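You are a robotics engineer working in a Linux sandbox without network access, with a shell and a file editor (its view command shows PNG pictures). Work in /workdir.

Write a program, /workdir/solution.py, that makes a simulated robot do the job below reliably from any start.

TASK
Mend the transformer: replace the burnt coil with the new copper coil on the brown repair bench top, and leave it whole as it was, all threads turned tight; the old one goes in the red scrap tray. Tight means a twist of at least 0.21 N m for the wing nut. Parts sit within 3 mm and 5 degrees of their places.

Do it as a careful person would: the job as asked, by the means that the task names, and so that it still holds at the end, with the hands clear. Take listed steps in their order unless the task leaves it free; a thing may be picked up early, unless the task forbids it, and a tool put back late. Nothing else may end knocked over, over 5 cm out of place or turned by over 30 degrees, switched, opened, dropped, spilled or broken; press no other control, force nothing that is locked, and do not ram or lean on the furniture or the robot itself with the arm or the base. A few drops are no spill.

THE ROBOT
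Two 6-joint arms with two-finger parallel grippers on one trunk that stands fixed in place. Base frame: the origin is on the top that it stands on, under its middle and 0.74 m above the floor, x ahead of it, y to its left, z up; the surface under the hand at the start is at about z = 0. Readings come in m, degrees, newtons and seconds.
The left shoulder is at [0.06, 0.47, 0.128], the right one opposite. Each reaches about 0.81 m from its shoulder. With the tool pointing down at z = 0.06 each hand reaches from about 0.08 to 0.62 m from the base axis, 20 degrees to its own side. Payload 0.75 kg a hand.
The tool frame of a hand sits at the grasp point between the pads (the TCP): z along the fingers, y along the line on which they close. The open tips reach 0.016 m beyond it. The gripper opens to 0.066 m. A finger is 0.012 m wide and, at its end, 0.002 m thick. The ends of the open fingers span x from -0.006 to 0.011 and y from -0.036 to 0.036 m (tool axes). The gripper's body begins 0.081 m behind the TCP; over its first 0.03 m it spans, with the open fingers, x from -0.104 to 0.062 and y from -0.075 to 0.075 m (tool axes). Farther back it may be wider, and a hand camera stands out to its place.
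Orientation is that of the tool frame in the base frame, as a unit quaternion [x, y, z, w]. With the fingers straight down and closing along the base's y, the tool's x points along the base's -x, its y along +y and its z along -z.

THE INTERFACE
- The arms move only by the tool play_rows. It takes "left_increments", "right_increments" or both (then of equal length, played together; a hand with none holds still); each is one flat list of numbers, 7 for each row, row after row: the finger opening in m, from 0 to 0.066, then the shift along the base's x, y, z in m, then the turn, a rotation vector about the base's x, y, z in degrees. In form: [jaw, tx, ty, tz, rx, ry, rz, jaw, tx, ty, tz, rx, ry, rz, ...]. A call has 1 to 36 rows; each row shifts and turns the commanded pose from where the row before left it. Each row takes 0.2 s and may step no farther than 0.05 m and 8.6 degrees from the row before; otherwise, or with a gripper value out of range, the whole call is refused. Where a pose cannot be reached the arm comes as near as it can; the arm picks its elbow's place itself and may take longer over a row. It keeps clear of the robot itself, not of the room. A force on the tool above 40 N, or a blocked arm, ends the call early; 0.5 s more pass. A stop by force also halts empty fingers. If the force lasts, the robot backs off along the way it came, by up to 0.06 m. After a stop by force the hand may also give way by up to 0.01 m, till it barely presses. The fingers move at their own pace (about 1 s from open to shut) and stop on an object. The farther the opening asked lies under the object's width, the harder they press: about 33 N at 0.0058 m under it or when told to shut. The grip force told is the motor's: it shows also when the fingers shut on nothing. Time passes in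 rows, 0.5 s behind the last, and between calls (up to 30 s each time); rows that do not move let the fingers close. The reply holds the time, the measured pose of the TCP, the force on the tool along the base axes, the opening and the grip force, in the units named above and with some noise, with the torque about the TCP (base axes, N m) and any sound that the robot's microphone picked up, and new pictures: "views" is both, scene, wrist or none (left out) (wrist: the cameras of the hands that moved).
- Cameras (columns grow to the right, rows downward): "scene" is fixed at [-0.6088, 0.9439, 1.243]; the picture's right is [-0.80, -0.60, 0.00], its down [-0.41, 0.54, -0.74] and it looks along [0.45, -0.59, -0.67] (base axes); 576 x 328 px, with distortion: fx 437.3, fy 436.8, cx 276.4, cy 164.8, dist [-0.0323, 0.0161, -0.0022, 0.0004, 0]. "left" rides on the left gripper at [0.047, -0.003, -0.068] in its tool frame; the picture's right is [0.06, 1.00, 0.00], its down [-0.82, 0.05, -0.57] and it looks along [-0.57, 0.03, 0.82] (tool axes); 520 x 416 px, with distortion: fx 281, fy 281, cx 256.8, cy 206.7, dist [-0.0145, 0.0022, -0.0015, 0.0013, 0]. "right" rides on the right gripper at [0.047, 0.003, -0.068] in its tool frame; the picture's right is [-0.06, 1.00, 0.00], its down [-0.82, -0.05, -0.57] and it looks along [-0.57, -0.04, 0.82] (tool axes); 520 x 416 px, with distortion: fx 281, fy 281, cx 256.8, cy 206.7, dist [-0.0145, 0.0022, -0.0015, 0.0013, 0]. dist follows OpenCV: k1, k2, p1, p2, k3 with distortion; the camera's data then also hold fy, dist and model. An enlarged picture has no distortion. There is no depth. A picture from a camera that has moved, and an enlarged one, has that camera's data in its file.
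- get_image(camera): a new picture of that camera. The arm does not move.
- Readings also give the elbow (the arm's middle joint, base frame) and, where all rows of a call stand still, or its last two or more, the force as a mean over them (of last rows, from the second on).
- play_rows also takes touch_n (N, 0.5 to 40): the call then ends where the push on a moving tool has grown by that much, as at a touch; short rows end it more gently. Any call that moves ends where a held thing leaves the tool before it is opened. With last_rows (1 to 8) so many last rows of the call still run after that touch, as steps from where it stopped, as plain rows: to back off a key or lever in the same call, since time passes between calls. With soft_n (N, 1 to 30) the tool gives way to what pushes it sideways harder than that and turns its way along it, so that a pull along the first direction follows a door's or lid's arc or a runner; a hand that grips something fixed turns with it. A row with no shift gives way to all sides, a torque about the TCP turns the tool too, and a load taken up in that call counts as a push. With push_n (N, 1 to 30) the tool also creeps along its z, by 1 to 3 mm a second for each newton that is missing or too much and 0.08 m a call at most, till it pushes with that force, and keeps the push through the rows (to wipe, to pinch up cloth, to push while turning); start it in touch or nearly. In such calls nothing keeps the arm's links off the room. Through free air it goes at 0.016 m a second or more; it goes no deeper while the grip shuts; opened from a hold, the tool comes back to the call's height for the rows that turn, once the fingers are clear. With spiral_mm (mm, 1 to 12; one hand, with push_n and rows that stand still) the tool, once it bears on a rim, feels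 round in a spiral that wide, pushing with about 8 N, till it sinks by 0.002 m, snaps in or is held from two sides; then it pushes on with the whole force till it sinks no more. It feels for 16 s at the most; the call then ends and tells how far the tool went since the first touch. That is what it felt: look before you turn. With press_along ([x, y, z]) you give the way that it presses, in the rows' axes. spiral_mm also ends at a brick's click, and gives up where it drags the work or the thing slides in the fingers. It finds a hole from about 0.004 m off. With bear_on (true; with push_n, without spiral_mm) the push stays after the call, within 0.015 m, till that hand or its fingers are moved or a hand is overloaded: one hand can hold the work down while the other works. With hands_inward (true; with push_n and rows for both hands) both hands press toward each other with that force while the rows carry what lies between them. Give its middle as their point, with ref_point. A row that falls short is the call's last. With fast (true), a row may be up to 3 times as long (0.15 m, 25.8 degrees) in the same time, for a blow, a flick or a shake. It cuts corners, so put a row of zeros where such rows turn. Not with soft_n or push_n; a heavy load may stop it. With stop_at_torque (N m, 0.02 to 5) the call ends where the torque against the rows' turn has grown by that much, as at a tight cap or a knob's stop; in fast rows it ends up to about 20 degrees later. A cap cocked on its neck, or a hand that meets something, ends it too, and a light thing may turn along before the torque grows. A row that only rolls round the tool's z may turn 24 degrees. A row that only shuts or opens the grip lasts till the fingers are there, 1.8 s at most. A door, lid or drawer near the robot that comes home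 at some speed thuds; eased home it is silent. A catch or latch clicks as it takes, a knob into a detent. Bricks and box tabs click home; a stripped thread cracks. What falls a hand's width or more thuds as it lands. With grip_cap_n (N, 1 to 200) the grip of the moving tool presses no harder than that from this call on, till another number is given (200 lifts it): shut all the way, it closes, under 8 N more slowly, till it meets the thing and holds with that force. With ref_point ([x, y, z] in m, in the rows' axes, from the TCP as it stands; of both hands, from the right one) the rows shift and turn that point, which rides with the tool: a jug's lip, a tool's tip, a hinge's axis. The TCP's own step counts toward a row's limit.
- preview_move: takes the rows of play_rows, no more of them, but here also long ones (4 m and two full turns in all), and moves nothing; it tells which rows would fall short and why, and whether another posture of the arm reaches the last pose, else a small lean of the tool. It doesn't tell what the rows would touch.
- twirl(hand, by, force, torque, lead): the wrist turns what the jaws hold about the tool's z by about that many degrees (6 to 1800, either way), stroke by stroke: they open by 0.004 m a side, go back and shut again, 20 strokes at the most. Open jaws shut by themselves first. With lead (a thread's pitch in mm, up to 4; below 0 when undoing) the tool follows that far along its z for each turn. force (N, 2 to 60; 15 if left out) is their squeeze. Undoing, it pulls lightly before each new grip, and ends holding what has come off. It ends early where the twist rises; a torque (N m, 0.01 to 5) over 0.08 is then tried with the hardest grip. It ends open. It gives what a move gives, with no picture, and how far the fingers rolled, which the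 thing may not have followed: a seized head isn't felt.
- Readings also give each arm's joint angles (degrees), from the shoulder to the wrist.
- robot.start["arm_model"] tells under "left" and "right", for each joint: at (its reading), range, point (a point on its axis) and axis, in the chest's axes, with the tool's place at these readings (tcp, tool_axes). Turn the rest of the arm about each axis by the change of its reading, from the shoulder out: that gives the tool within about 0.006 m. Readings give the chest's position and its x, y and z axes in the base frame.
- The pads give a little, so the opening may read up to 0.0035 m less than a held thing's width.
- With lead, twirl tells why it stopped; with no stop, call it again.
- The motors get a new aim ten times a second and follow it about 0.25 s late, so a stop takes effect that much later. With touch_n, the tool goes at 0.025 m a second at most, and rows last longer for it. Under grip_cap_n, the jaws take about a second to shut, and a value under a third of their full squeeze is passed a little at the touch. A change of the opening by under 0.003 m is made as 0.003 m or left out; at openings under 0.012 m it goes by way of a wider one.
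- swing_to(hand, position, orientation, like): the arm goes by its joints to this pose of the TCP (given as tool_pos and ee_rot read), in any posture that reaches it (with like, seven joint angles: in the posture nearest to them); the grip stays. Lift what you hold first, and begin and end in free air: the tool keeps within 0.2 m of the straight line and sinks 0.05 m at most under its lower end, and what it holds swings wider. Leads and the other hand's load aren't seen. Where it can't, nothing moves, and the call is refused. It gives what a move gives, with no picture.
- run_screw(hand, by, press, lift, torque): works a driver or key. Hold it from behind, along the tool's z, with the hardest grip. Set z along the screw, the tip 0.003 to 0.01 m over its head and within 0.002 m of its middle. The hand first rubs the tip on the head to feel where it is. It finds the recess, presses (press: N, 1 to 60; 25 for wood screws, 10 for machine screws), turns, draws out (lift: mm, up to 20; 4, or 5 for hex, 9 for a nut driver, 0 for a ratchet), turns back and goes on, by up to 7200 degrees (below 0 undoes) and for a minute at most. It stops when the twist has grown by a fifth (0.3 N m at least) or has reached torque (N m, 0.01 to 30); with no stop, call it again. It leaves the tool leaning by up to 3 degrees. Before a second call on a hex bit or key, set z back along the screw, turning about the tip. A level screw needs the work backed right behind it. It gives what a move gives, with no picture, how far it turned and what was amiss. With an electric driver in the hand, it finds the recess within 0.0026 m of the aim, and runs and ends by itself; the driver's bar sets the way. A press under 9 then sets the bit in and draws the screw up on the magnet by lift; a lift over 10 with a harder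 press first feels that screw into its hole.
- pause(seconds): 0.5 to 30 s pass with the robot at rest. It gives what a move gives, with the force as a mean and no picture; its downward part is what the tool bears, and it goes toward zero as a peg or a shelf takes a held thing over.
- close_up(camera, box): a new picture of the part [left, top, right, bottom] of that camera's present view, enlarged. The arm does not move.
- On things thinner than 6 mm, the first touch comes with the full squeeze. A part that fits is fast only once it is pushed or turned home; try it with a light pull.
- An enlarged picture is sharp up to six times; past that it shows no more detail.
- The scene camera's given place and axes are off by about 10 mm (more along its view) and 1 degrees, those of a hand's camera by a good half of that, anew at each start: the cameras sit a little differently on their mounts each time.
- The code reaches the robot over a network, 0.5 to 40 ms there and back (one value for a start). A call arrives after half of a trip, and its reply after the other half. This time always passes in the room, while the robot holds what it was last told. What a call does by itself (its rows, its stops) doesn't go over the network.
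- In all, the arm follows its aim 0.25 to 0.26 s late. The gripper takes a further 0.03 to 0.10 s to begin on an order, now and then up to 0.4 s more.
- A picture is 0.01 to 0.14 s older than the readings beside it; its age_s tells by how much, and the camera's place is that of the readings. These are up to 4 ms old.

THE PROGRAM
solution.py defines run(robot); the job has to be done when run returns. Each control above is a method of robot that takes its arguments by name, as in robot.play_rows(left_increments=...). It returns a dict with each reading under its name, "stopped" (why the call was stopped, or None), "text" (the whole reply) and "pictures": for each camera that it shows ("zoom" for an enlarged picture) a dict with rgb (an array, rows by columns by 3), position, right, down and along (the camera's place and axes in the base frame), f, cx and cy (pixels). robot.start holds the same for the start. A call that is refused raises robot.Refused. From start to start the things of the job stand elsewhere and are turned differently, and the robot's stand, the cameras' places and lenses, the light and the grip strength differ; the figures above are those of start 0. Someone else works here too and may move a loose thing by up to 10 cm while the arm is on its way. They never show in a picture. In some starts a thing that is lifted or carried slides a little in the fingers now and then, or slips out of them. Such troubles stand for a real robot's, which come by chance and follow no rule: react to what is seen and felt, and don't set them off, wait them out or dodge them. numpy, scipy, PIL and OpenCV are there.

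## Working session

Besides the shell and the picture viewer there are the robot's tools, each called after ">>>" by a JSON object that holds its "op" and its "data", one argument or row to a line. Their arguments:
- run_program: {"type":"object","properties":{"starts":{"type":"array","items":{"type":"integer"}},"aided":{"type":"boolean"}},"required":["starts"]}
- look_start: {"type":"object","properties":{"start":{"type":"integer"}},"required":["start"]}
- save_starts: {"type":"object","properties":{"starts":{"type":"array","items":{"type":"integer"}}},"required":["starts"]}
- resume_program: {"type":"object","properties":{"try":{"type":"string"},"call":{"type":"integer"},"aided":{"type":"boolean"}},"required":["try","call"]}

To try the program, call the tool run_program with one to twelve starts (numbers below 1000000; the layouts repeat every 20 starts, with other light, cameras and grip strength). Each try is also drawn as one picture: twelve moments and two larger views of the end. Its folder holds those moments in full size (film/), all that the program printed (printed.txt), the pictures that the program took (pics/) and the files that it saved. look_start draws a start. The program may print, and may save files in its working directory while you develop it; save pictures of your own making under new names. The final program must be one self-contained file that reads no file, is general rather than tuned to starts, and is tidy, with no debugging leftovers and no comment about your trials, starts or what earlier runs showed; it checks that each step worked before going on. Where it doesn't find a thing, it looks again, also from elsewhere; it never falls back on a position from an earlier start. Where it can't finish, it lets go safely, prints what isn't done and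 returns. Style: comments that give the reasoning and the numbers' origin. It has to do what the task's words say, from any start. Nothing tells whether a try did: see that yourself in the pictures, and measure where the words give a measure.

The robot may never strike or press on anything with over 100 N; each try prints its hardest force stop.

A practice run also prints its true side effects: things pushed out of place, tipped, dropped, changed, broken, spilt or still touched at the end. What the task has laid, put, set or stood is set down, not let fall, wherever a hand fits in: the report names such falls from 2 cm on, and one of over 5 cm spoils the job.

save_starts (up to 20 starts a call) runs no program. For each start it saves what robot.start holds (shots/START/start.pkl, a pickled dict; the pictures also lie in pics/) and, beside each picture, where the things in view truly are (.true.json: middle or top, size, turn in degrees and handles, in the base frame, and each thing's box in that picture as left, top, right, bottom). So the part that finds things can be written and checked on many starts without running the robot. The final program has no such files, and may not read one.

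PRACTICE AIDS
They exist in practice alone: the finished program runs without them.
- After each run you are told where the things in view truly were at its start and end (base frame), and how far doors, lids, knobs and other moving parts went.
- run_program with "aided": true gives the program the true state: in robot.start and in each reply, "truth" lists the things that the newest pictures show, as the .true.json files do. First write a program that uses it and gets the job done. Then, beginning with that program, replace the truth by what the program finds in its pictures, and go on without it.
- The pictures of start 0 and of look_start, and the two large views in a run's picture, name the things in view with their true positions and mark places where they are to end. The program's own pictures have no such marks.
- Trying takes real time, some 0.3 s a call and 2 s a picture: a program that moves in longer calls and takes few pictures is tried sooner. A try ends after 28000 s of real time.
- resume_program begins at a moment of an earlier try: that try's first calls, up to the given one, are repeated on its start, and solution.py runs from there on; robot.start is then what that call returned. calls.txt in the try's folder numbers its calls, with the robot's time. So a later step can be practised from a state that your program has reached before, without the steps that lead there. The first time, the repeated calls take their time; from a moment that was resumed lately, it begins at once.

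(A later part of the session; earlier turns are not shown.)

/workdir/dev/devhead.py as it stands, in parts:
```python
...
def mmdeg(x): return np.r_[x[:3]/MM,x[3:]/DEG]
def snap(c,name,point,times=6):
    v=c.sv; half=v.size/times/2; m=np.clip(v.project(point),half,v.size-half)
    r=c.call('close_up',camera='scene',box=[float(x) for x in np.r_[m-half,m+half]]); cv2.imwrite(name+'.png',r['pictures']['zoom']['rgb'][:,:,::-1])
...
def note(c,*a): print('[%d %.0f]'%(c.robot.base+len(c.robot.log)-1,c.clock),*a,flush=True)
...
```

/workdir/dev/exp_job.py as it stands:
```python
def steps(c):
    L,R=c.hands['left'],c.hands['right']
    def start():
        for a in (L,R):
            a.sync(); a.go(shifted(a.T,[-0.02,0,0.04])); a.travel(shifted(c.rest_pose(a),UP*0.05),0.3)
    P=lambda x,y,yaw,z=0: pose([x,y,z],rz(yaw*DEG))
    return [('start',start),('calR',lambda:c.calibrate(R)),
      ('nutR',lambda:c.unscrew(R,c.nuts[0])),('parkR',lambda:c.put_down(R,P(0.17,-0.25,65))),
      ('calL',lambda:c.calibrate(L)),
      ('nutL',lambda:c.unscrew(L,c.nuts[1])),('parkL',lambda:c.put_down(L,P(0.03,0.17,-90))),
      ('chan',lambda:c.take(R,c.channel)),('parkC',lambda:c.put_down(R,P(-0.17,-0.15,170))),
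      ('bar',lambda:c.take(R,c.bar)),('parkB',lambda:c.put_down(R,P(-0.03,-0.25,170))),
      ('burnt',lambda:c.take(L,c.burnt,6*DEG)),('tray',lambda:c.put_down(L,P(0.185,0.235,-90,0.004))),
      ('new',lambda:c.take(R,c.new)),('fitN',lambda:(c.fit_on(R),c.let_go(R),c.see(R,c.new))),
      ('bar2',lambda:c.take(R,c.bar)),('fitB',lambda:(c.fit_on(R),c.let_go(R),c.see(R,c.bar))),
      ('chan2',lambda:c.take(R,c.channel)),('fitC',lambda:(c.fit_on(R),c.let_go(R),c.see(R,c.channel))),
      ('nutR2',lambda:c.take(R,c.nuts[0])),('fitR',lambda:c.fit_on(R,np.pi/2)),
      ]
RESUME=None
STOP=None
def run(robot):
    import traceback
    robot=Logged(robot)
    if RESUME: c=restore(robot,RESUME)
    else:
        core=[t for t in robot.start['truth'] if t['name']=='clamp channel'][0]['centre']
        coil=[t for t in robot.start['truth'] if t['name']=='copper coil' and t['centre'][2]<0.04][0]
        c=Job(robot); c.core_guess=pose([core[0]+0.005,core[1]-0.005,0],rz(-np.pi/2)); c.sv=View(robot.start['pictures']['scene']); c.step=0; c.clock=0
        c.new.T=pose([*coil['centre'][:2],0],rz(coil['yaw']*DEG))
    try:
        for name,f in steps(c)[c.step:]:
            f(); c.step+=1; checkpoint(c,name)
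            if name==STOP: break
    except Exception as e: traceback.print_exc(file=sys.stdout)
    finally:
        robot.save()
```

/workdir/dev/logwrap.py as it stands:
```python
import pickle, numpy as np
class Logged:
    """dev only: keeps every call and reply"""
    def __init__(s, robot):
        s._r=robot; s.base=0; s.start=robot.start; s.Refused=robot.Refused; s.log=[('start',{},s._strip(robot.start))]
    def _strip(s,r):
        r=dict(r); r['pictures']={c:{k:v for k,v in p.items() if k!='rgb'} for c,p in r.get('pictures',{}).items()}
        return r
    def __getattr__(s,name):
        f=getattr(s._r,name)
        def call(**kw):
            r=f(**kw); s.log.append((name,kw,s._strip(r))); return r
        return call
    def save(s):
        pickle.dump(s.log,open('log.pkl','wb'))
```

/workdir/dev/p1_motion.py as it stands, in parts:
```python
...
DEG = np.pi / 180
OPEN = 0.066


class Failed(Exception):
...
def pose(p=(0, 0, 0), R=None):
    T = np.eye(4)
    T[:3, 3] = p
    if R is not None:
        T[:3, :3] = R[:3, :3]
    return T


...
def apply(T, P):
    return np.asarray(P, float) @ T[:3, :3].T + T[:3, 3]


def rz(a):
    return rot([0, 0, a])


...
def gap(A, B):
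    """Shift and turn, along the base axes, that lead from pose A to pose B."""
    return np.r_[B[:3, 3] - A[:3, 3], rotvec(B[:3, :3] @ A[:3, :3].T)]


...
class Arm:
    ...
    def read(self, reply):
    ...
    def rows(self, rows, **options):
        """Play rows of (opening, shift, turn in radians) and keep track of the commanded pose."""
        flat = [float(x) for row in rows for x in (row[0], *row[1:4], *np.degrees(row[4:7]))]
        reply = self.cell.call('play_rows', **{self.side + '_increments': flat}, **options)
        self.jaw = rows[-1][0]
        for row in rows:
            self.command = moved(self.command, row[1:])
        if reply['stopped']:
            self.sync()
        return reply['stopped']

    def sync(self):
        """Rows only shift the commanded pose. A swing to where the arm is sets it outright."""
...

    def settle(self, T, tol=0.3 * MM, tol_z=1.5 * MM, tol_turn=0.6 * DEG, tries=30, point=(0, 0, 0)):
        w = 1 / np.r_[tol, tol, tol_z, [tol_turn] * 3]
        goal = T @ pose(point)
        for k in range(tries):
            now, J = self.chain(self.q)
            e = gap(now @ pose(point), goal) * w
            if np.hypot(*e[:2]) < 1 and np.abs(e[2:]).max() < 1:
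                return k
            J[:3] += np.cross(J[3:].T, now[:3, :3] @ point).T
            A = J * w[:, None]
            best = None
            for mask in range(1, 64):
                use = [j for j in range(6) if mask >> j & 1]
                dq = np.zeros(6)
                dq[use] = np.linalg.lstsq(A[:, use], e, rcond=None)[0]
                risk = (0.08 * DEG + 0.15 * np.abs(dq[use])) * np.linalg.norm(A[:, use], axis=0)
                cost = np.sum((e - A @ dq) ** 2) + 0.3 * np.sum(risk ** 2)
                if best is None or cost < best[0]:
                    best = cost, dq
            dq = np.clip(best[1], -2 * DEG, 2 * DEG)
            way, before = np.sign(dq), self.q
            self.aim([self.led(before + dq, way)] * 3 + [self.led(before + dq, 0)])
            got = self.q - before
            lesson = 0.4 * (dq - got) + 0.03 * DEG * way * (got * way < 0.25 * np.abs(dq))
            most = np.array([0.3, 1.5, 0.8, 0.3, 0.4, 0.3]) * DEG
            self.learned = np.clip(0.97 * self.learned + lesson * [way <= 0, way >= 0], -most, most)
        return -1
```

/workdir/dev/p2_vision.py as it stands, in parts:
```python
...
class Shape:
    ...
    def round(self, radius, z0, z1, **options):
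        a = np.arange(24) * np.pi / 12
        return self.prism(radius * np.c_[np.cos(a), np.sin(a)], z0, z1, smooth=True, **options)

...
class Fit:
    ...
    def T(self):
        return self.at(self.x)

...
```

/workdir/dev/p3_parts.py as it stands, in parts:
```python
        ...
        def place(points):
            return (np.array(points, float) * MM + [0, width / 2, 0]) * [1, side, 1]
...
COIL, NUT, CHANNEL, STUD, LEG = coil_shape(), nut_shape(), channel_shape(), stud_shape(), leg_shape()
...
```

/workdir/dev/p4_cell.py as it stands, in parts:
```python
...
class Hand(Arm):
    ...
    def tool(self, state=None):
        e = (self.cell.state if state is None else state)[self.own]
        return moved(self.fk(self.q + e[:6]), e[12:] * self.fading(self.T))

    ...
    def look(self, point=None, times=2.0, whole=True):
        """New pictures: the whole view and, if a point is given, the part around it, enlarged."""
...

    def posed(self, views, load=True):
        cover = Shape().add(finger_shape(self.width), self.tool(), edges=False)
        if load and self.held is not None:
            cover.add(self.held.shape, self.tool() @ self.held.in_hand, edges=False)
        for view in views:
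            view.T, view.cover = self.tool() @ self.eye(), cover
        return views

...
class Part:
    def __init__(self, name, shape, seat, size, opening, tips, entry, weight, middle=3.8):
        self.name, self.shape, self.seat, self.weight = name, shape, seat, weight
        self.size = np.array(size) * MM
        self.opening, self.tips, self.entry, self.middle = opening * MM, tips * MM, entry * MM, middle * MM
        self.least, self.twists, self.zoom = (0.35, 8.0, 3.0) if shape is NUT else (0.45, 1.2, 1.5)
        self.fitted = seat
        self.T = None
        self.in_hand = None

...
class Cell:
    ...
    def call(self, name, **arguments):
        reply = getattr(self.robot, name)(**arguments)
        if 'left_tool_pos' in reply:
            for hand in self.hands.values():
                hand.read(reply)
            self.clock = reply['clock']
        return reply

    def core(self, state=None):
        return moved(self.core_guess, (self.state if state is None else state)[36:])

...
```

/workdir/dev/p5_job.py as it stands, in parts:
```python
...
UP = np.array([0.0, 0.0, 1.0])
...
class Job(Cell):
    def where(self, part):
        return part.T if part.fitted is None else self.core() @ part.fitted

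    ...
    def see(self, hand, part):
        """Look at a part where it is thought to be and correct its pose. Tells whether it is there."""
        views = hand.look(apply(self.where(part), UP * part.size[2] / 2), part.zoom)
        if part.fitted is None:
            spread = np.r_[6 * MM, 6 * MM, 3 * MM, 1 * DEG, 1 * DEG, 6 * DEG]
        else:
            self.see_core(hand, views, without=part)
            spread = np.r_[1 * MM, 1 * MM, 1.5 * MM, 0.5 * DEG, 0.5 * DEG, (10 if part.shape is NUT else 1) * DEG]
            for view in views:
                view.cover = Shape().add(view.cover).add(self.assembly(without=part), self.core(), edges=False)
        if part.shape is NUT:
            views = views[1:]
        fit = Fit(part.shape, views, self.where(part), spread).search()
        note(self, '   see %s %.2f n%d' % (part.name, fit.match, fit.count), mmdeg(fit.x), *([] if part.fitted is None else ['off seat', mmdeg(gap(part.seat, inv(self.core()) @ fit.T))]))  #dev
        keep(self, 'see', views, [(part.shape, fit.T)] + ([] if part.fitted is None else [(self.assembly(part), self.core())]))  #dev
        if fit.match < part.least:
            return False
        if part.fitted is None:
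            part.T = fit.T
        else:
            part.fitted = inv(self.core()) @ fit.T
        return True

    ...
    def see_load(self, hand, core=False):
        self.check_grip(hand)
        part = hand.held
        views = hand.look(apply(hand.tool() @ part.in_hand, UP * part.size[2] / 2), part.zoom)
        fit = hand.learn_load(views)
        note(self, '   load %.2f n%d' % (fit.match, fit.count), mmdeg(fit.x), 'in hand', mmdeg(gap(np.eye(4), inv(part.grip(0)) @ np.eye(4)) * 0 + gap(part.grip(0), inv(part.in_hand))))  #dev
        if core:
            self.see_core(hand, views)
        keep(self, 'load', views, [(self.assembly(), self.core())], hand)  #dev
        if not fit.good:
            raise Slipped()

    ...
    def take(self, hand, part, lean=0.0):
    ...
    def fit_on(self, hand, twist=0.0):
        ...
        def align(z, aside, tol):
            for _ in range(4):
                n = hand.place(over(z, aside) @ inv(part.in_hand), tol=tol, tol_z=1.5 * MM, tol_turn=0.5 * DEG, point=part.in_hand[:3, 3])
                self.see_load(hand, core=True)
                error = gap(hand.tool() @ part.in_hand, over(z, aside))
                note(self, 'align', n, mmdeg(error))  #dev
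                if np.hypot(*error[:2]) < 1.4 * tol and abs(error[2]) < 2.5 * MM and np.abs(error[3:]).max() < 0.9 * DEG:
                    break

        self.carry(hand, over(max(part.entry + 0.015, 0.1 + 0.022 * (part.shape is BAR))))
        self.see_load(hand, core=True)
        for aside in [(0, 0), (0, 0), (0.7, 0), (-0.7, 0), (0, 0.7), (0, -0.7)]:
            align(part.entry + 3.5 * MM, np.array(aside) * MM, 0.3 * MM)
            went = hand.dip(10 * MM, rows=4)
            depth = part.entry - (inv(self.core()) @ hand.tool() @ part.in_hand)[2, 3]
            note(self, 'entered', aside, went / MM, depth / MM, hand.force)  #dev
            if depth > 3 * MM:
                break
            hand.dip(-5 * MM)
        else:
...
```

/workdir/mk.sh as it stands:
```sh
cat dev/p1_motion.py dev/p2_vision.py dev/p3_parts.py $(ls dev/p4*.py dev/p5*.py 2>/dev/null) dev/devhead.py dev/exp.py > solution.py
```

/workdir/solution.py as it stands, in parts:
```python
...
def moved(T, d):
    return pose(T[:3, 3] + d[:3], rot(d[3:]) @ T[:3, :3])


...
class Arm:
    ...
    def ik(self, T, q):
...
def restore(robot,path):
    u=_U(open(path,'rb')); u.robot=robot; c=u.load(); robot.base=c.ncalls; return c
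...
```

View /tmp/m.png

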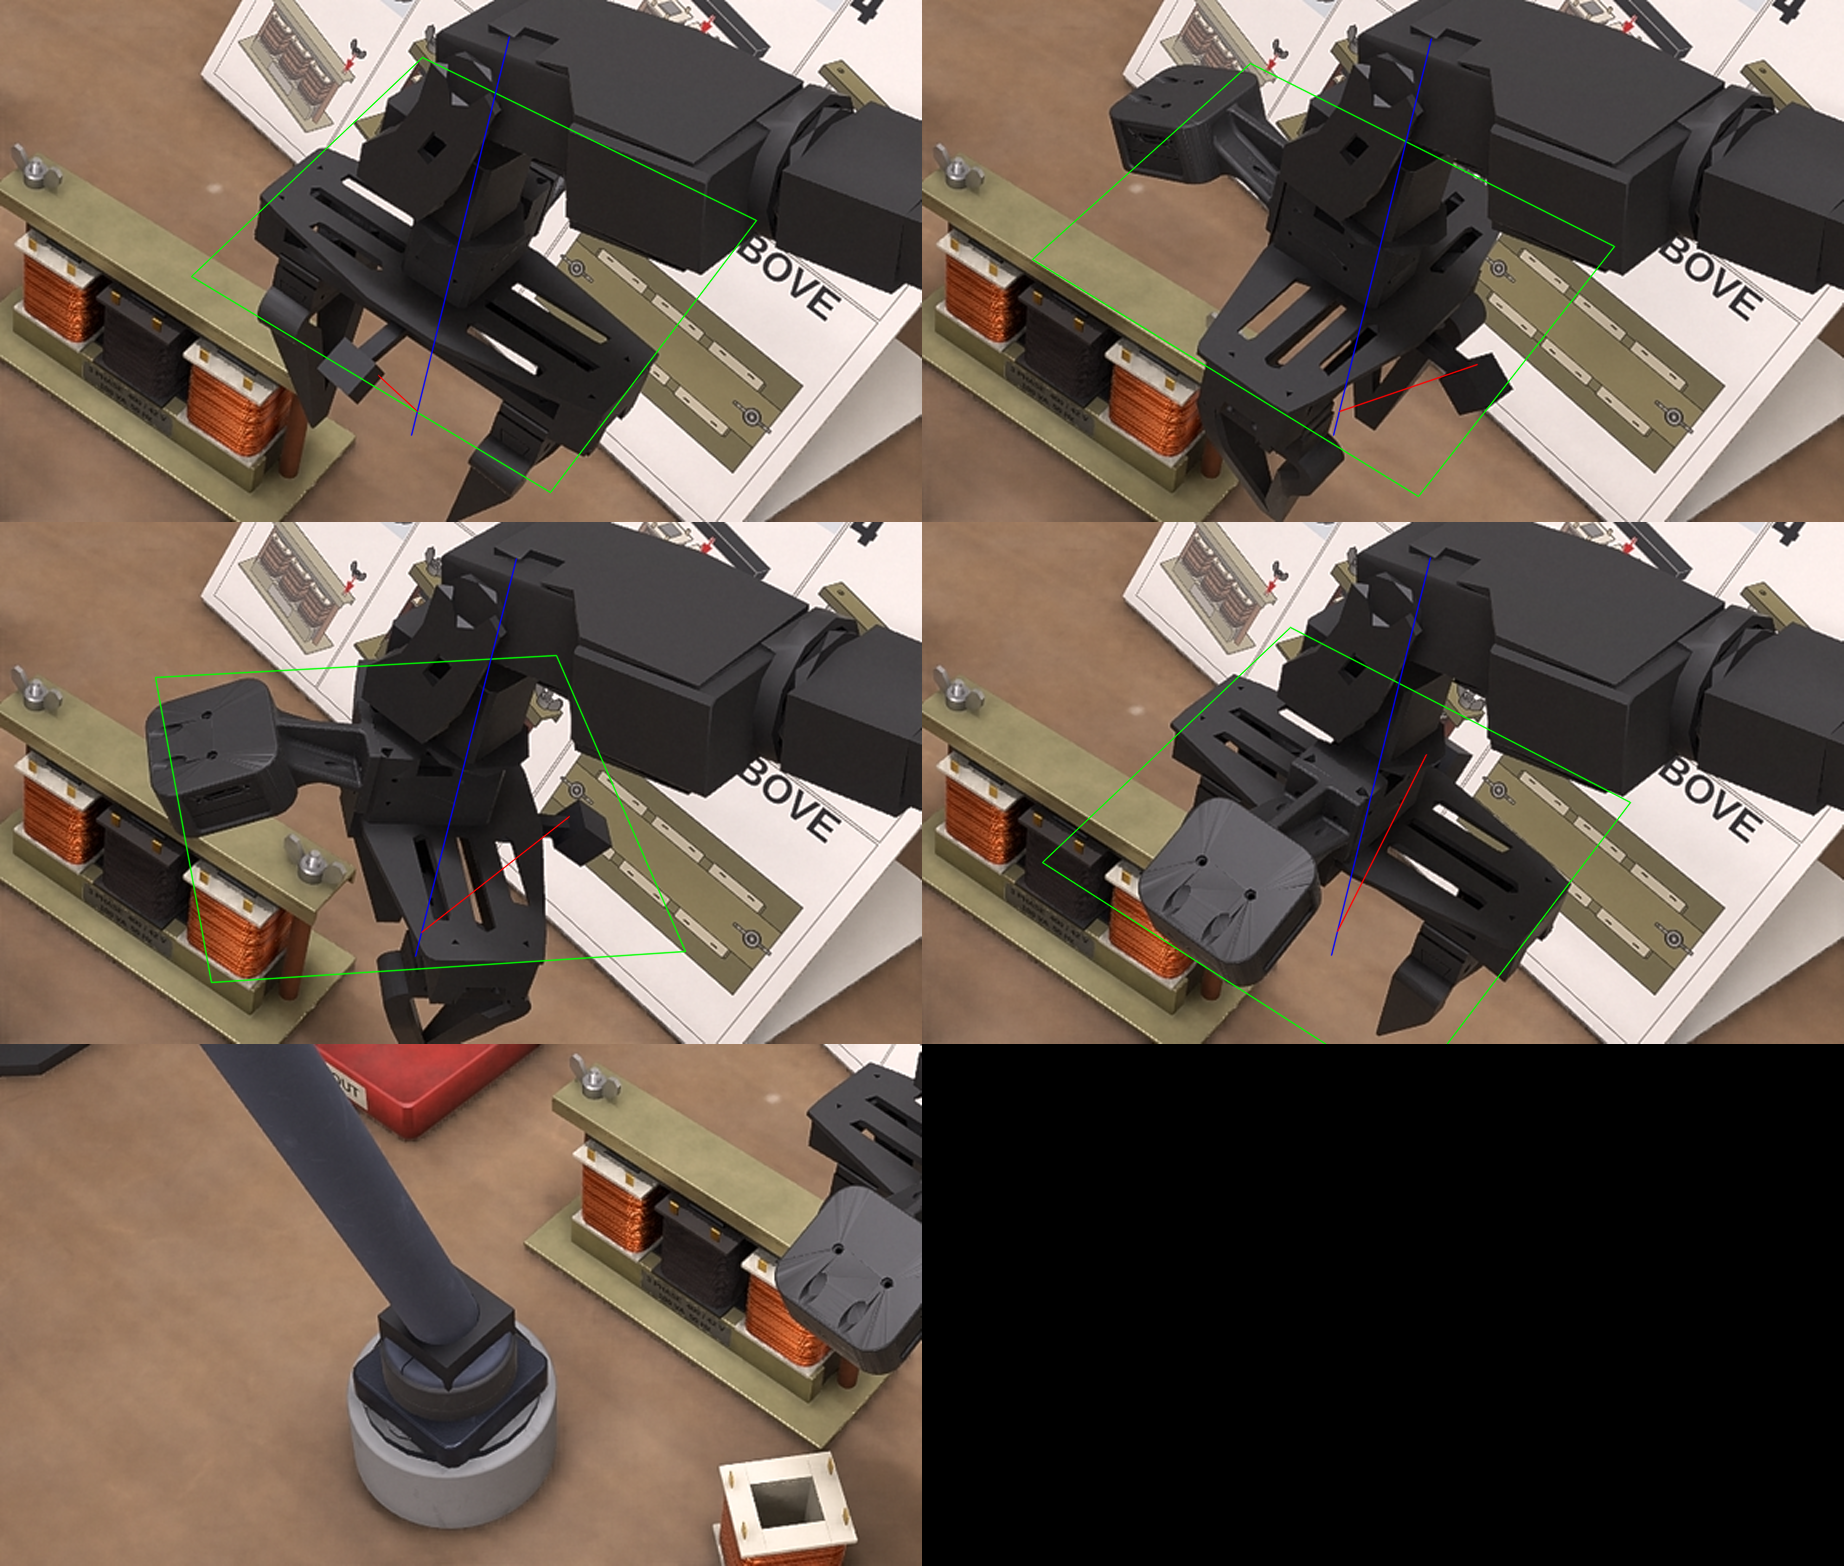

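```bash
cd /workdir && python3 - <<'E'
s=open('dev/exp_job.py').read()
s=s.replace("('new',lambda:c.take(R,c.new))","('new',lambda:newcoil(c,R))")
s=s.replace("RESUME=None","""def newcoil(c,R):
    try: c.take(R,c.new)
    except Failed:
        r=c.call('get_image',camera='right')
        coil=[t for t in r['truth'] if t['name']=='copper coil' and t['centre'][2]<0.04][0]
        c.new.T=pose([*coil['centre'][:2],0],rz(coil['yaw']*DEG)); c.take(R,c.new)
RESUME='/workdir/runs/018_start3/ck_tray.pkl'""")
open('dev/exp.py','w').write(s)
s=open('dev/p5_job.py').read()
s=s.replace("""        views = hand.look(apply(hand.tool() @ part.in_hand, UP * part.size[2] / 2), part.zoom)
""","""        views = hand.inspect(part, hand.tool() @ part.in_hand)
""")
s=s.replace("""        views = hand.look(apply(self.where(part), UP * part.size[2] / 2), part.zoom)
""","""        views = hand.inspect(part, self.where(part))
""")
s=s.replace("""                note(self, 'align', n, mmdeg(error))  #dev
""","""                note(self, 'align', n, mmdeg(error))  #dev
                snap(self, 's%04d' % (self.robot.base + len(self.robot.log)), apply(self.core(), [0, 0, 0.09]), 4)  #dev
""")
open('dev/p5_job.py','w').write(s)
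s=open('dev/p4_cell.py').read()
s=s.replace("""    def posed(self, views, load=True):""","""    def inspect(self, part, T):
        \"\"\"Pictures of a part at T. Of a long one, the far end tells where it lies along its length.\"\"\"
        if part.size[0] < 0.1:
            return self.look(apply(T, [0, 0, part.size[2] / 2]), 3.0 if part.shape is NUT else 1.5)
        ends = apply(T, [[end * (part.size[0] / 2 - 0.008), 0, part.size[2]] for end in (-1, 1)])
        return self.look(min(ends, key=lambda end: end @ self.tool()[:3, 0]), 4.0)

    def posed(self, views, load=True):""")
s=s.replace("self.least, self.twists, self.zoom = (0.35, 8.0, 3.0) if shape is NUT else (0.45, 1.2, 1.5)","self.least, self.twists = (0.35, 8.0) if shape is NUT else (0.45, 1.2)")
open('dev/p4_cell.py','w').write(s)
E
sh mk.sh; tail -8 runs/018_start3/calls.txt; sed -n 289,292p runs/018_start3/calls.txt
```

```text
288 428.8 s play_rows
289 430.7 s play_rows
290 430.8 s get_image
291 430.8 s close_up
292 434.8 s play_rows
293 438.6 s play_rows
294 438.6 s get_image
295 438.6 s close_up
289 430.7 s play_rows
290 430.8 s get_image
291 430.8 s close_up
292 434.8 s play_rows
```

>>> {"op": "resume_program", "data": {
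  "try": "018_start3",
  "call": 291,
  "aided": true
}}

```text
start 3: the program ran to its end; ended at 1480 s after 827 calls; force stops 0; side effects: trafo coil2 is still touched; picture: runs/020_start3/film.png
truly, at the start (base frame, m): copper coil middle [0.155, 0.015, 0.056], turned -90.0 degrees; copper coil middle [0.052, -0.159, 0.03], turned -130.0 degrees; copper coil middle [0.155, -0.095, 0.056], turned -90.0 degrees; laminated bar middle [0.155, -0.04, 0.088], turned -90.0 degrees; clamp channel middle [0.155, -0.04, 0.093], turned -90.0 degrees; wing nut middle [0.155, 0.046, 0.107], turned -90.0 degrees; wing nut middle [0.155, -0.126, 0.107], turned -90.0 degrees; burnt coil middle [0.155, -0.04, 0.056], turned -90.0 degrees; red scrap tray top [0.185, 0.235, 0.004], turned -90.0 degrees; leaflet middle [0.406, -0.135, 0.133], turned -106.0 degrees; red scrap tray middle [0.185, 0.235, 0.015], turned -90.0 degrees; transformer core middle [0.155, -0.04, 0.057], turned -90.0 degrees
truly, at the end (base frame, m): copper coil middle [0.155, 0.015, 0.056], turned -90.0 degrees; copper coil middle [0.154, -0.042, 0.115], turned -90.0 degrees; copper coil middle [0.155, -0.095, 0.056], turned -90.0 degrees; laminated bar middle [-0.015, -0.264, 0.008], turned -10.0 degrees; wing nut middle [0.031, 0.177, 0.009], turned 179.0 degrees; wing nut middle [0.163, -0.264, 0.009], turned -25.0 degrees; burnt coil middle [0.184, 0.237, 0.034], turned -90.0 degrees; red scrap tray top [0.185, 0.235, 0.004], turned -90.0 degrees; transformer core middle [0.155, -0.04, 0.057], turned -90.0 degrees; red scrap tray middle [0.185, 0.235, 0.015], turned -90.0 degrees; leaflet middle [0.406, -0.135, 0.133], turned -106.0 degrees
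 -0.    0.02] in hand [-1.09  0.01 -0.13 -0.12  1.06  0.1 ]
[878 1177]    core 0.76 n397 [ 0.19 -0.01 -0.02  0.12  0.13  0.05]
[878 1177] align -1 [ 0.31  0.4  -0.56  2.38 -0.19  0.06]
[912 1220]    load 0.74 n1600 [ 0.01  0.   -0.01  0.03 -0.01 -0.01] in hand [-1.08  0.01 -0.12 -0.11  1.1   0.12]
[912 1220]    core 0.75 n419 [-0.2  -0.28 -0.16  0.01 -0.1  -0.03]
[912 1220] align -1 [ 0.64  1.37 -4.05  3.66 -0.14 -0.12]
[946 1262]    load 0.75 n1598 [-0.    0.02  0.02 -0.01 -0.01  0.02] in hand [-1.1   0.01 -0.13 -0.1   1.09  0.11]
[946 1262]    core 0.77 n414 [ 0.36  0.04  0.21 -0.02  0.09  0.03]
[946 1262] align -1 [ 0.57  1.26 -2.4   2.87 -0.52 -0.27]
[980 1305]    load 0.75 n1599 [ 0.   -0.02 -0.01  0.04 -0.01 -0.02] in hand [-1.08  0.01 -0.12 -0.09  1.12  0.13]
[980 1305]    core 0.75 n395 [-0.02  0.02 -0.3   0.14 -0.04 -0.04]
[980 1305] align -1 [ 0.9   0.5  -2.76  2.45 -0.23 -0.18]
[982 1308] entered (0, 0.7) 6.308581948642866 -0.03617031066042997 [-1.6 -3.7 -4.4]
[1016 1352]    load 0.75 n1599 [ 0.   -0.   -0.01 -0.01 -0.02  0.01] in hand [-1.08  0.01 -0.12 -0.07  1.12  0.12]
[1016 1352]    core 0.76 n388 [-0.23 -0.05 -0.16  0.13 -0.08  0.04]
[1016 1352] align -1 [-0.21  0.65 -1.81  1.37 -0.2  -0.01]
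[1049 1393]    load 0.75 n1599 [ 0.01 -0.    0.   -0.03 -0.06 -0.02] in hand [-1.08  0.01 -0.12 -0.01  1.09  0.14]
[1049 1393]    core 0.76 n399 [ 0.64 -0.41 -0.29  0.3   0.34  0.29]
[1049 1393] align -1 [ 0.99  0.92 -2.03  1.94  0.01  0.05]
[1082 1435]    load 0.74 n1600 [-0.01 -0.   -0.01  0.02  0.06  0.02] in hand [-1.07  0.01 -0.11 -0.07  1.12  0.12]
[1082 1435]    core 0.76 n397 [-0.39  0.05  0.31 -0.02 -0.07 -0.16]
[1082 1435] align -1 [-0.38  0.8  -1.74  1.76  0.03 -0.31]
[1115 1476]    load 0.74 n1599 [ 0.01  0.    0.    0.   -0.02 -0.03] in hand [-1.07  0.02 -0.11 -0.05  1.12  0.16]
[1115 1476]    core 0.75 n393 [ 0.77 -0.36 -0.42  0.36  0.19  0.18]
[1115 1476] align -1 [ 0.12  0.62 -3.76  2.28  0.43 -0.02]
[1117 1479] entered (0, -0.7) 6.297030659383335 -1.0539308675989871 [-1.3 -7.3 -6.3]
Traceback (most recent call last):
  File "solution.py", line 1174, in run
    f(); c.step+=1; checkpoint(c,name)
    ~^^
  File "solution.py", line 1150, in <lambda>
    ('new',lambda:newcoil(c,R)),('fitN',lambda:(c.fit_on(R),c.let_go(R),c.see(R,c.new))),
                                                ~~~~~~~~^^^
  File "solution.py", line 1034, in fit_on
    raise Failed('the %s does not go on' % part.name)
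<run_path>.Failed: the new coil does not go on
```

```bash
cd /workdir; cut -c1-200 runs/020_start3/printed.txt | head -36; ls runs/020_start3 | head -30 | tr '\n' ' '; python3 - <<'E'
import pickle
log=pickle.load(open('/workdir/runs/020_start3/log.pkl','rb'))
for i,(n,kw,r) in enumerate(log[:70]):
    ex={k:v for k,v in r.items() if k not in log[1][2] or (k=='stopped' and v)}
    if ex: print(i,n,ex)
E
```

```text
[295 438]    see new coil 0.08 n1265 [-11.63  14.04   2.7   -0.44  -0.23   0.2 ]
[299 442]    see new coil 0.86 n1310 [-0.37  2.27  0.81 -0.26 -0.37  0.3 ]
[304 447]    see new coil 0.82 n1467 [-0.23  0.31 -0.25 -0.    0.01  0.03]
[320 470] gripped new coil 14 0.0516 32.6 [-0.13 -0.73 -0.2  -0.58 -0.13  0.01]
[321 472] lifted None [ 0.99 -1.39 32.18 -0.34 -0.01  0.09] lead [ 0.22 -0.93 -0.07 -0.11 -0.95  0.33] F [-1.5 -1.2 -3.9] J [ 0.   -0.39 -0.27 -0.01  0.01  0.  ]
[323 472]    load 0.75 n1629 [ 0.64  0.18 -0.08 -0.08  0.17  0.05] in hand [-1.23  0.09 -0.13 -0.54  0.22 -0.04]
== checkpoint new call 323 t 472.1
[326 477]    load 0.74 n1629 [-0.    0.05 -0.03  0.12  0.   -0.08] in hand [-1.26  0.09 -0.1  -0.54  0.34  0.04]
[326 477]    core 0.75 n343 [ 0.17 -0.86 -0.71  0.58  0.05  0.03]
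[359 520]    load 0.75 n1601 [ 0.02 -0.   -0.01 -0.02 -0.1   0.01] in hand [-1.26  0.09 -0.09 -0.43  0.32  0.03]
[359 520]    core 0.76 n394 [-0.27  0.08  0.58 -0.11 -0.02 -0.09]
[359 520] align -1 [ 0.74  1.23 -1.29  2.63 -0.74 -0.21]
[365 525]    load 0.74 n1630 [-0.02 -0.   -0.    0.    0.13  0.04] in hand [-1.25  0.09 -0.09 -0.56  0.32 -0.02]
[365 525]    core 0.75 n347 [ 0.38  0.29  0.27 -0.16 -0.05  0.07]
[365 525] align 2 [ 0.46  0.26  0.1  -0.09  0.07 -0.05]
[398 566]    load 0.74 n1628 [ 0.01 -0.02  0.   -0.04 -0.04 -0.04] in hand [-1.25  0.1  -0.09 -0.52  0.29  0.02]
[398 566]    core 0.72 n350 [-0.39  0.13  0.19 -0.38 -0.09 -0.11]
[398 566] align -1 [-0.11  1.5  -2.98  1.7   0.06 -0.08]
[431 608]    load 0.75 n1600 [ 0.    0.02 -0.04  0.01 -0.06 -0.01] in hand [-1.26  0.09 -0.05 -0.46  0.3   0.04]
[431 608]    core 0.77 n406 [-0.05  0.19 -0.05  0.1   0.09 -0.01]
[431 608] align -1 [-0.08  1.31 -0.54  3.08 -0.62  0.21]
[433 612] entered (0, 0) 3.9970696526837046 -0.1134221985659295 [-1.  -3.1 -3.5]
[467 655]    load 0.75 n1626 [-0.01 -0.03  0.11  0.44 -0.09  0.05] in hand [-1.14  0.06 -0.16 -0.37  0.74 -0.  ]
[467 655]    core 0.72 n374 [-0.16 -0.28  0.31 -0.22 -0.09  0.03]
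[467 655] align -1 [-0.02  1.37 -1.79  1.03  0.14  0.2 ]
[500 696]    load 0.74 n1603 [ 0.    0.03 -0.02  0.03 -0.05 -0.05] in hand [-1.16  0.06 -0.14 -0.33  0.77  0.04]
[500 696]    core 0.74 n395 [-0.07  0.31 -0.21  0.13 -0.1  -0.06]
[500 696] align -1 [ 0.93  0.73 -2.14  2.17 -0.4   0.1 ]
[534 740]    load 0.75 n1602 [ 0.01 -0.01  0.01 -0.03 -0.07 -0.01] in hand [-1.15  0.05 -0.15 -0.26  0.74  0.05]
[534 740]    core 0.76 n394 [ 0.11 -0.13 -0.1   0.15  0.12 -0.04]
[534 740] align -1 [ 0.6   0.71 -0.11  1.7  -0.53  0.05]
[567 782]    load 0.74 n1600 [ 0.01  0.01 -0.02  0.02  0.02  0.01] in hand [-1.16  0.06 -0.13 -0.28  0.77  0.04]
[567 782]    core 0.78 n398 [ 0.44 -0.13 -0.02  0.02  0.02  0.04]
[567 782] align -1 [-0.06  1.04 -1.04  2.36 -0.49  0.07]
[569 784] entered (0, 0) 6.005048677945407 1.386625974607966 [-1.   1.2 -2.8]
[603 828]    load 0.74 n1602 [ 0.   -0.01  0.03  0.19 -0.04 -0.01] in hand [-1.11  0.05 -0.16 -0.24  0.96  0.05]
calls.txt ck_new.pkl film film.png log.pkl pics printed.txt s0360.png s0366.png s0399.png s0432.png s0468.png s0501.png s0535.png s0568.png s0604.png s0638.png s0672.png s0705.png s0741.png s0775.png s0809.png s0843.png s0879.png s0913.png s0947.png s0981.png s1017.png s1050.png s1083.png 0 start {'1.49 times; it has an f, cx and cy of its own': '', 'arm_model': {'left': {'at': [50.82, 12.62, 0.01, 65.6, 0.01, 102.49, 50.76], 'range': [[-175.0, 175.0], [-104.0, 70.0], [0.0, 0.0], [2.0, 178.0], [-175.0, 175.0], [-105.0, 126.0], [-175.0, 175.0]], 'point': [[0.06, 0.47, -0.048], [0.06, 0.47, 0.0], [0.06, 0.47, 0.0], [0.1381, 0.3741, 0.2798], [0.2618, 0.2224, 0.3206], [0.3236, 0.1465, 0.341], [0.3228, 0.1475, 0.2363]], 'axis': [[0.0, 0.0, -1.0], [0.7752, 0.6317, 0.0], [0.0, 0.0, 0.0], [0.7752, 0.6317, 0.0], [-0.6184, 0.7589, -0.2041], [0.7752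, 0.6317, -0.0001], [0.0079, -0.0096, 0.9999]], 'slides': [False, False, False, False, False, False, False], 'tcp': [0.3221, 0.1484, 0.1413], 'tool_axes': [[-1.0, 0.0002, 0.0071], [0.0003, 1.0, 0.0096], [-0.0071, 0.0096, -0.9999]]}, 'right': {'at': [50.75, 11.88, 0.0, 66.62, -0.01, 102.19, 50.64], 'range': [[-175.0, 175.0], [-104.0, 70.0], [0.0, 0.0], [2.0, 178.0], [-175.0, 175.0], [-105.0, 126.0], [-175.0, 175.0]], 'point': [[0.06, -0.47, -0.048], [0.06, -0.47, 0.0], [0.06, -0.47, 0.0], [0.1359, -0.377, 0.2813], [0.2599, -0.2252, 0.3212], [0.3219, -0.1494, 0.3411], [0.3211, -0.1504, 0.2364]], 'axis': [[0.0, 0.0, 1.0], [-0.7744, 0.6326, 0.0], [0.0, 0.0, 0.0], [-0.7744, 0.6326, 0.0], [0.62, 0.7589, 0.1993], [-0.7744, 0.6327, -0.0001], [-0.0076, -0.0095, -0.9999]], 'slides': [False, False, False, False, False, False, False], 'tcp': [0.3205, -0.1512, 0.1414], 'tool_axes': [[-1.0, -0.0011, 0.0068], [-0.0012, 1.0, -0.0095], [-0.0068, -0.0095, -0.9999]]}}}
2 play_rows {"right joints allow a turn about the tool's z of": [130.0, -210.0]}
3 get_image {'taken': ''}
4 close_up {'1.49 times; it has an f, cx and cy of its own': ''}
5 get_image {'taken': ''}
6 play_rows {"right joints allow a turn about the tool's z of": [140.0, -210.0]}
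7 get_image {'taken': ''}
8 close_up {'1.49 times; it has an f, cx and cy of its own': ''}
9 play_rows {"right joints allow a turn about the tool's z of": [140.0, -60.0]}
10 play_rows {"right joints allow a turn about the tool's z of": [140.0, -60.0]}
11 play_rows {"right joints allow a turn about the tool's z of": [140.0, -60.0]}
12 get_image {'taken': ''}
13 close_up {'1.49 times; it has an f, cx and cy of its own': ''}
14 play_rows {"right joints allow a turn about the tool's z of": [140.0, -60.0]}
15 play_rows {"right joints allow a turn about the tool's z of": [140.0, -60.0]}
16 play_rows {"right joints allow a turn about the tool's z of": [140.0, -60.0]}
17 play_rows {"right joints allow a turn about the tool's z of": [140.0, -60.0]}
18 play_rows {"right joints allow a turn about the tool's z of": [140.0, -60.0]}
19 play_rows {"right joints allow a turn about the tool's z of": [140.0, -60.0]}
20 play_rows {"right joints allow a turn about the tool's z of": [140.0, -50.0]}
21 play_rows {"right joints allow a turn about the tool's z of": [140.0, -60.0]}
22 play_rows {"right joints allow a turn about the tool's z of": [140.0, -50.0]}
23 play_rows {"right joints allow a turn about the tool's z of": [140.0, -50.0]}
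24 play_rows {"right joints allow a turn about the tool's z of": [140.0, -50.0]}
25 play_rows {"right joints allow a turn about the tool's z of": [140.0, -50.0]}
26 play_rows {"right joints allow a turn about the tool's z of": [140.0, -50.0]}
27 play_rows {"right joints allow a turn about the tool's z of": [140.0, -50.0]}
28 play_rows {"right joints allow a turn about the tool's z of": [140.0, -50.0]}
29 play_rows {'left_mean force': [-0.01, -0.5, 0.02], 'right_mean force': [0.38, 1.83, 0.59], "right joints allow a turn about the tool's z of": [140.0, -50.0]}
30 play_rows {"right joints allow a turn about the tool's z of": [140.0, -60.0]}
31 get_image {'taken': ''}
32 close_up {'1.49 times; it has an f, cx and cy of its own': ''}
33 play_rows {"right joints allow a turn about the tool's z of": [190.0, -160.0]}
34 get_image {'taken': ''}
35 close_up {'1.49 times; it has an f, cx and cy of its own': ''}
36 play_rows {"right joints allow a turn about the tool's z of": [190.0, -160.0]}
37 play_rows {"right joints allow a turn about the tool's z of": [190.0, -160.0]}
38 play_rows {"right joints allow a turn about the tool's z of": [190.0, -160.0]}
39 play_rows {"right joints allow a turn about the tool's z of": [190.0, -160.0]}
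40 play_rows {"right joints allow a turn about the tool's z of": [190.0, -160.0]}
41 play_rows {"right joints allow a turn about the tool's z of": [190.0, -160.0]}
42 play_rows {"right joints allow a turn about the tool's z of": [190.0, -160.0]}
43 play_rows {"right joints allow a turn about the tool's z of": [190.0, -160.0]}
44 play_rows {"right joints allow a turn about the tool's z of": [180.0, -160.0]}
45 play_rows {"right joints allow a turn about the tool's z of": [180.0, -160.0]}
46 play_rows {"right joints allow a turn about the tool's z of": [180.0, -160.0]}
47 play_rows {"right joints allow a turn about the tool's z of": [190.0, -160.0]}
48 play_rows {"right joints allow a turn about the tool's z of": [190.0, -160.0]}
49 play_rows {"right joints allow a turn about the tool's z of": [190.0, -160.0]}
50 play_rows {"right joints allow a turn about the tool's z of": [190.0, -160.0]}
51 play_rows {"right joints allow a turn about the tool's z of": [190.0, -160.0]}
52 play_rows {"right joints allow a turn about the tool's z of": [180.0, -160.0]}
53 play_rows {"right joints allow a turn about the tool's z of": [180.0, -160.0]}
54 play_rows {"right joints allow a turn about the tool's z of": [180.0, -160.0]}
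55 play_rows {"right joints allow a turn about the tool's z of": [180.0, -160.0]}
56 play_rows {"right joints allow a turn about the tool's z of": [180.0, -160.0]}
57 play_rows {"right joints allow a turn about the tool's z of": [190.0, -160.0]}
58 play_rows {"right joints allow a turn about the tool's z of": [180.0, -160.0]}
59 play_rows {"right joints allow a turn about the tool's z of": [190.0, -160.0]}
60 play_rows {"right joints allow a turn about the tool's z of": [190.0, -160.0]}
61 play_rows {"right joints allow a turn about the tool's z of": [190.0, -160.0]}
62 play_rows {"right joints allow a turn about the tool's z of": [190.0, -160.0]}
63 play_rows {"right joints allow a turn about the tool's z of": [190.0, -160.0]}
64 play_rows {"right joints allow a turn about the tool's z of": [190.0, -160.0]}
65 play_rows {"right joints allow a turn about the tool's z of": [190.0, -160.0]}
66 play_rows {"right joints allow a turn about the tool's z of": [190.0, -160.0]}
67 get_image {'taken': ''}
68 close_up {'1.49 times; it has an f, cx and cy of its own': ''}
69 close_up {'3.96 times; it has an f, cx and cy of its own': ''}
```

```bash
cd /workdir && cat > dev/a3.py <<'E'
# usage: a3.py RUN CHECKPOINT from to side   (indices of the run's own log)
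import sys,pickle,runpy
g=runpy.run_path('/workdir/solution.py'); globals().update({k:v for k,v in g.items() if not k.startswith('__')})
log=pickle.load(open(sys.argv[1]+'/log.pkl','rb')); side=sys.argv[5]
class R: pass
if sys.argv[2]!='-': a=restore(R(),sys.argv[2]).hands[side]
else:
    class C:
        class robot: start=log[0][2]
    a=Arm(C,side)
cmd=a.command
for i,(n,kw,r) in enumerate(log):
    if i==0 or side+'_tool_pos' not in r: continue
    q0=a.q.copy(); a.read(r)
    if n=='swing_to' and kw['hand']==side: cmd=pose(kw['position'],Rot.from_quat(kw['orientation']).as_matrix())
    rows=np.array(kw.get(side+'_increments',[])).reshape(-1,7); top=0
    qs=[]
    for row in rows:
        cmd=moved(cmd,np.r_[row[1:4],np.radians(row[4:])]); qs.append(cmd)
    if int(sys.argv[3])<=i<int(sys.argv[4]) and len(rows):
        qc=a.ik(cmd,a.q); q1=a.ik(qs[max(0,len(qs)-2)],a.q)
        print(i,'q',a.q/DEG,'push',(q1-q0)/DEG,'dq',(a.q-q0)/DEG,'lead',(qc-a.q)/DEG,'F',a.force)
E
python3 dev/a3.py runs/020_start3 runs/018_start3/ck_tray.pkl 33 52 right | cut -c1-230
```

```text
33 q [ 78.32  18.22  79.27  -2.72  83.58 -13.9 ] push [-11.85   5.98 -22.02  -0.3   14.49 -48.93] dq [-11.84   6.34 -22.73  -0.21  15.67 -48.9 ] lead [ 0.16 -1.57  0.22 -0.03 -0.81  0.15] F [-0.9 -3.5 -6.3]
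36 q [ 78.3   18.21  81.83  -2.62  80.29 -14.05] push [ 0.13 -0.72  3.48  0.23 -4.43 -0.15] dq [-0.02 -0.    2.57  0.1  -3.29 -0.15] lead [ 0.12 -1.22  0.43 -0.07 -0.78  0.17] F [-2.5 -7.9 -4.5]
37 q [ 78.3   18.87  81.38  -2.5   81.02 -14.09] push [ 0.08  0.25  0.46  0.2  -0.26  0.09] dq [ 0.    0.66 -0.45  0.12  0.73 -0.04] lead [ 0.08 -1.62  0.42 -0.11 -0.99  0.13] F [-1.2 -7.8 -6.3]
38 q [ 78.29  19.06  81.21  -2.58  81.37 -13.88] push [ 0.07 -0.13 -0.12 -0.12 -0.36  0.49] dq [-0.01  0.18 -0.17 -0.09  0.36  0.21] lead [ 0.09 -1.46  0.05 -0.04 -0.72 -0.06] F [ 0.5 -1.1 -4. ]
39 q [ 78.31  19.03  81.14  -2.5   81.59 -14.19] push [ 0.08 -1.39 -0.07  0.23 -0.77 -0.42] dq [ 0.02 -0.03 -0.07  0.08  0.22 -0.31] lead [ 0.06 -1.36 -0.   -0.05 -0.74  0.19] F [-0.4 -4.3 -6.2]
40 q [ 78.3   19.01  81.11  -2.51  81.54 -13.82] push [ 0.07 -1.38 -0.06 -0.08 -0.9   0.5 ] dq [-0.01 -0.02 -0.03 -0.01 -0.06  0.36] lead [ 0.08 -1.36 -0.03 -0.06 -0.59 -0.14] F [-0.3 -1.5 -5.5]
41 q [ 78.38  19.    81.11  -2.72  81.5  -13.9 ] push [ 0.07 -0.14 -0.07 -0.07 -0.82 -0.4 ] dq [ 0.08 -0.01  0.   -0.21 -0.04 -0.08] lead [-0.01 -1.26 -0.07  0.13 -0.53 -0.1 ] F [ 0.4  0.9 -4.3]
42 q [ 78.37  19.42  80.85  -2.5   81.67 -14.1 ] push [ 0.04 -0.06 -0.08  0.32 -0.79 -0.3 ] dq [-0.01  0.43 -0.26  0.21  0.16 -0.2 ] lead [ 0.05 -1.65  0.18 -0.1  -0.68  0.15] F [-2.4 -5.3 -7.5]
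43 q [ 78.46  19.41  80.15  -2.8   82.28 -14.12] push [ 0.04 -2.67 -0.01 -0.28 -0.66  0.39] dq [ 0.09 -0.01 -0.69 -0.3   0.62 -0.02] lead [-0.05 -1.56  0.68  0.2  -1.    0.18] F [ 2.3  8.7 -0.1]
44 q [ 78.49  19.6   80.17  -2.79  82.79 -13.68] push [ 0.   -0.13  0.69  0.22 -0.31  0.6 ] dq [0.03 0.19 0.02 0.02 0.51 0.44] lead [-0.03 -1.47  0.2   0.07 -0.82 -0.11] F [-0.9 -4.4 -5.4]
45 q [ 78.5   19.6   80.07  -2.8   82.67 -13.99] push [-0.01 -1.46  0.11  0.03 -1.02 -0.35] dq [ 0.01  0.   -0.11 -0.01 -0.12 -0.3 ] lead [-0.02 -1.46  0.22  0.04 -0.65  0.18] F [-0.3 -4.9 -6.1]
46 q [ 78.46  19.92  79.97  -2.8   83.02 -13.7 ] push [-0.02 -0.19  0.12  0.03 -0.79  0.41] dq [-0.04  0.31 -0.09 -0.    0.35  0.29] lead [ 0.03 -1.65  0.22  0.03 -0.89 -0.08] F [-0.3 -4.4 -6.5]
47 q [ 78.48  19.86  79.82  -2.67  83.   -14.  ] push [ 0.   -2.75  0.13  0.25 -1.04 -0.33] dq [ 0.03 -0.06 -0.15  0.13 -0.01 -0.31] lead [-0.02 -1.58  0.28 -0.04 -0.76  0.15] F [-0.2 -0.3 -3.6]
48 q [ 78.47  19.9   79.77  -2.83  82.97 -13.6 ] push [-0.01 -1.51  0.14 -0.24 -0.85  0.35] dq [-0.01  0.05 -0.05 -0.16 -0.03  0.41] lead [ 0.   -1.56  0.19  0.06 -0.56 -0.21] F [-0.5  3.  -1.5]
49 q [ 78.46  19.9   79.76  -2.72  82.98 -14.01] push [-0.   -1.53  0.14  0.23 -0.78 -0.37] dq [-0.01 -0.   -0.02  0.11  0.01 -0.41] lead [ 0.01 -1.53  0.15 -0.02 -0.51  0.14] F [-0.5 -3.4 -6.1]
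50 q [ 78.45  19.89  79.62  -2.73  83.09 -14.02] push [ 0.   -1.53  0.12  0.01 -0.77  0.21] dq [-0.02 -0.01 -0.14 -0.01  0.1  -0.01] lead [ 0.02 -1.51  0.25  0.02 -0.59  0.15] F [-0.8 -1.  -4.5]
51 q [ 78.45  20.08  79.5   -2.82  83.19 -14.01] push [ 0.01 -0.29  0.14  0.01 -0.72  0.3 ] dq [ 0.01  0.19 -0.12 -0.09  0.11  0.01] lead [ 0.   -1.62  0.26  0.1  -0.55  0.18] F [-2.6 -7.5 -6.5]
```

```bash
cd /workdir && python3 - <<'E'
s=open('dev/p1_motion.py').read()
old=s[s.index("        flat = [float(x) for row in rows"):s.index("        if reply['stopped']:\n            self.sync()")]
new='''        flat, wanted, command = [], self.command, self.command
        for row in rows:
            # Steps count in tenths of a millimetre; what is rounded off one is made up in the next.
            wanted = moved(wanted, row[1:])
            step = (gap(command, wanted) / ROW_UNITS).round(4)
            command = moved(command, step * ROW_UNITS)
            flat += [float(row[0]), *step.tolist()]
        reply = self.cell.call('play_rows', **{self.side + '_increments': flat}, **options)
        self.jaw, self.command = rows[-1][0], command
'''
s=s.replace(old,new).replace("OPEN = 0.066\n","OPEN = 0.066\nROW_UNITS = np.array([1, 1, 1, DEG, DEG, DEG])\n")
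s=s.replace("most = np.array([0.3, 1.5, 0.8, 0.3, 0.4, 0.3]) * DEG","most = np.array([0.6, 1.5, 1.2, 0.6, 1.0, 0.6]) * DEG")
s=s.replace("tries=30","tries=16")
open('dev/p1_motion.py','w').write(s)
s=open('dev/exp.py').read()
s=s.replace("RESUME='/workdir/runs/018_start3/ck_tray.pkl'","RESUME='/workdir/runs/020_start3/ck_new.pkl'")
s=s.replace("c=restore(robot,RESUME)\n","c=restore(robot,RESUME); [(setattr(h,'learned',h.learned*0),h.sync()) for h in c.hands.values()]\n")
open('dev/exp.py','w').write(s)
s=open('dev/p5_job.py').read()
s=s.replace("for aside in [(0, 0), (0, 0), (0.7, 0), (-0.7, 0), (0, 0.7), (0, -0.7)]:","for aside in [(0, 0), (0, 0), (0.7, 0), (-0.7, 0)]:").replace("            for _ in range(4):\n                n = hand.place(over","            for _ in range(3):\n                n = hand.place(over")
open('dev/p5_job.py','w').write(s)
E
sh mk.sh; grep -n "checkpoint new" runs/020_start3/printed.txt; sed -n 321,325p runs/020_start3/calls.txt; head -3 runs/020_start3/calls.txt
```

```text
7:== checkpoint new call 323 t 472.1
321 472.1 s play_rows
322 472.1 s get_image
323 472.1 s close_up
324 476.9 s play_rows
325 477.0 s get_image
1 0.8 s swing_to
2 2.3 s play_rows
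3 6.1 s play_rows
```

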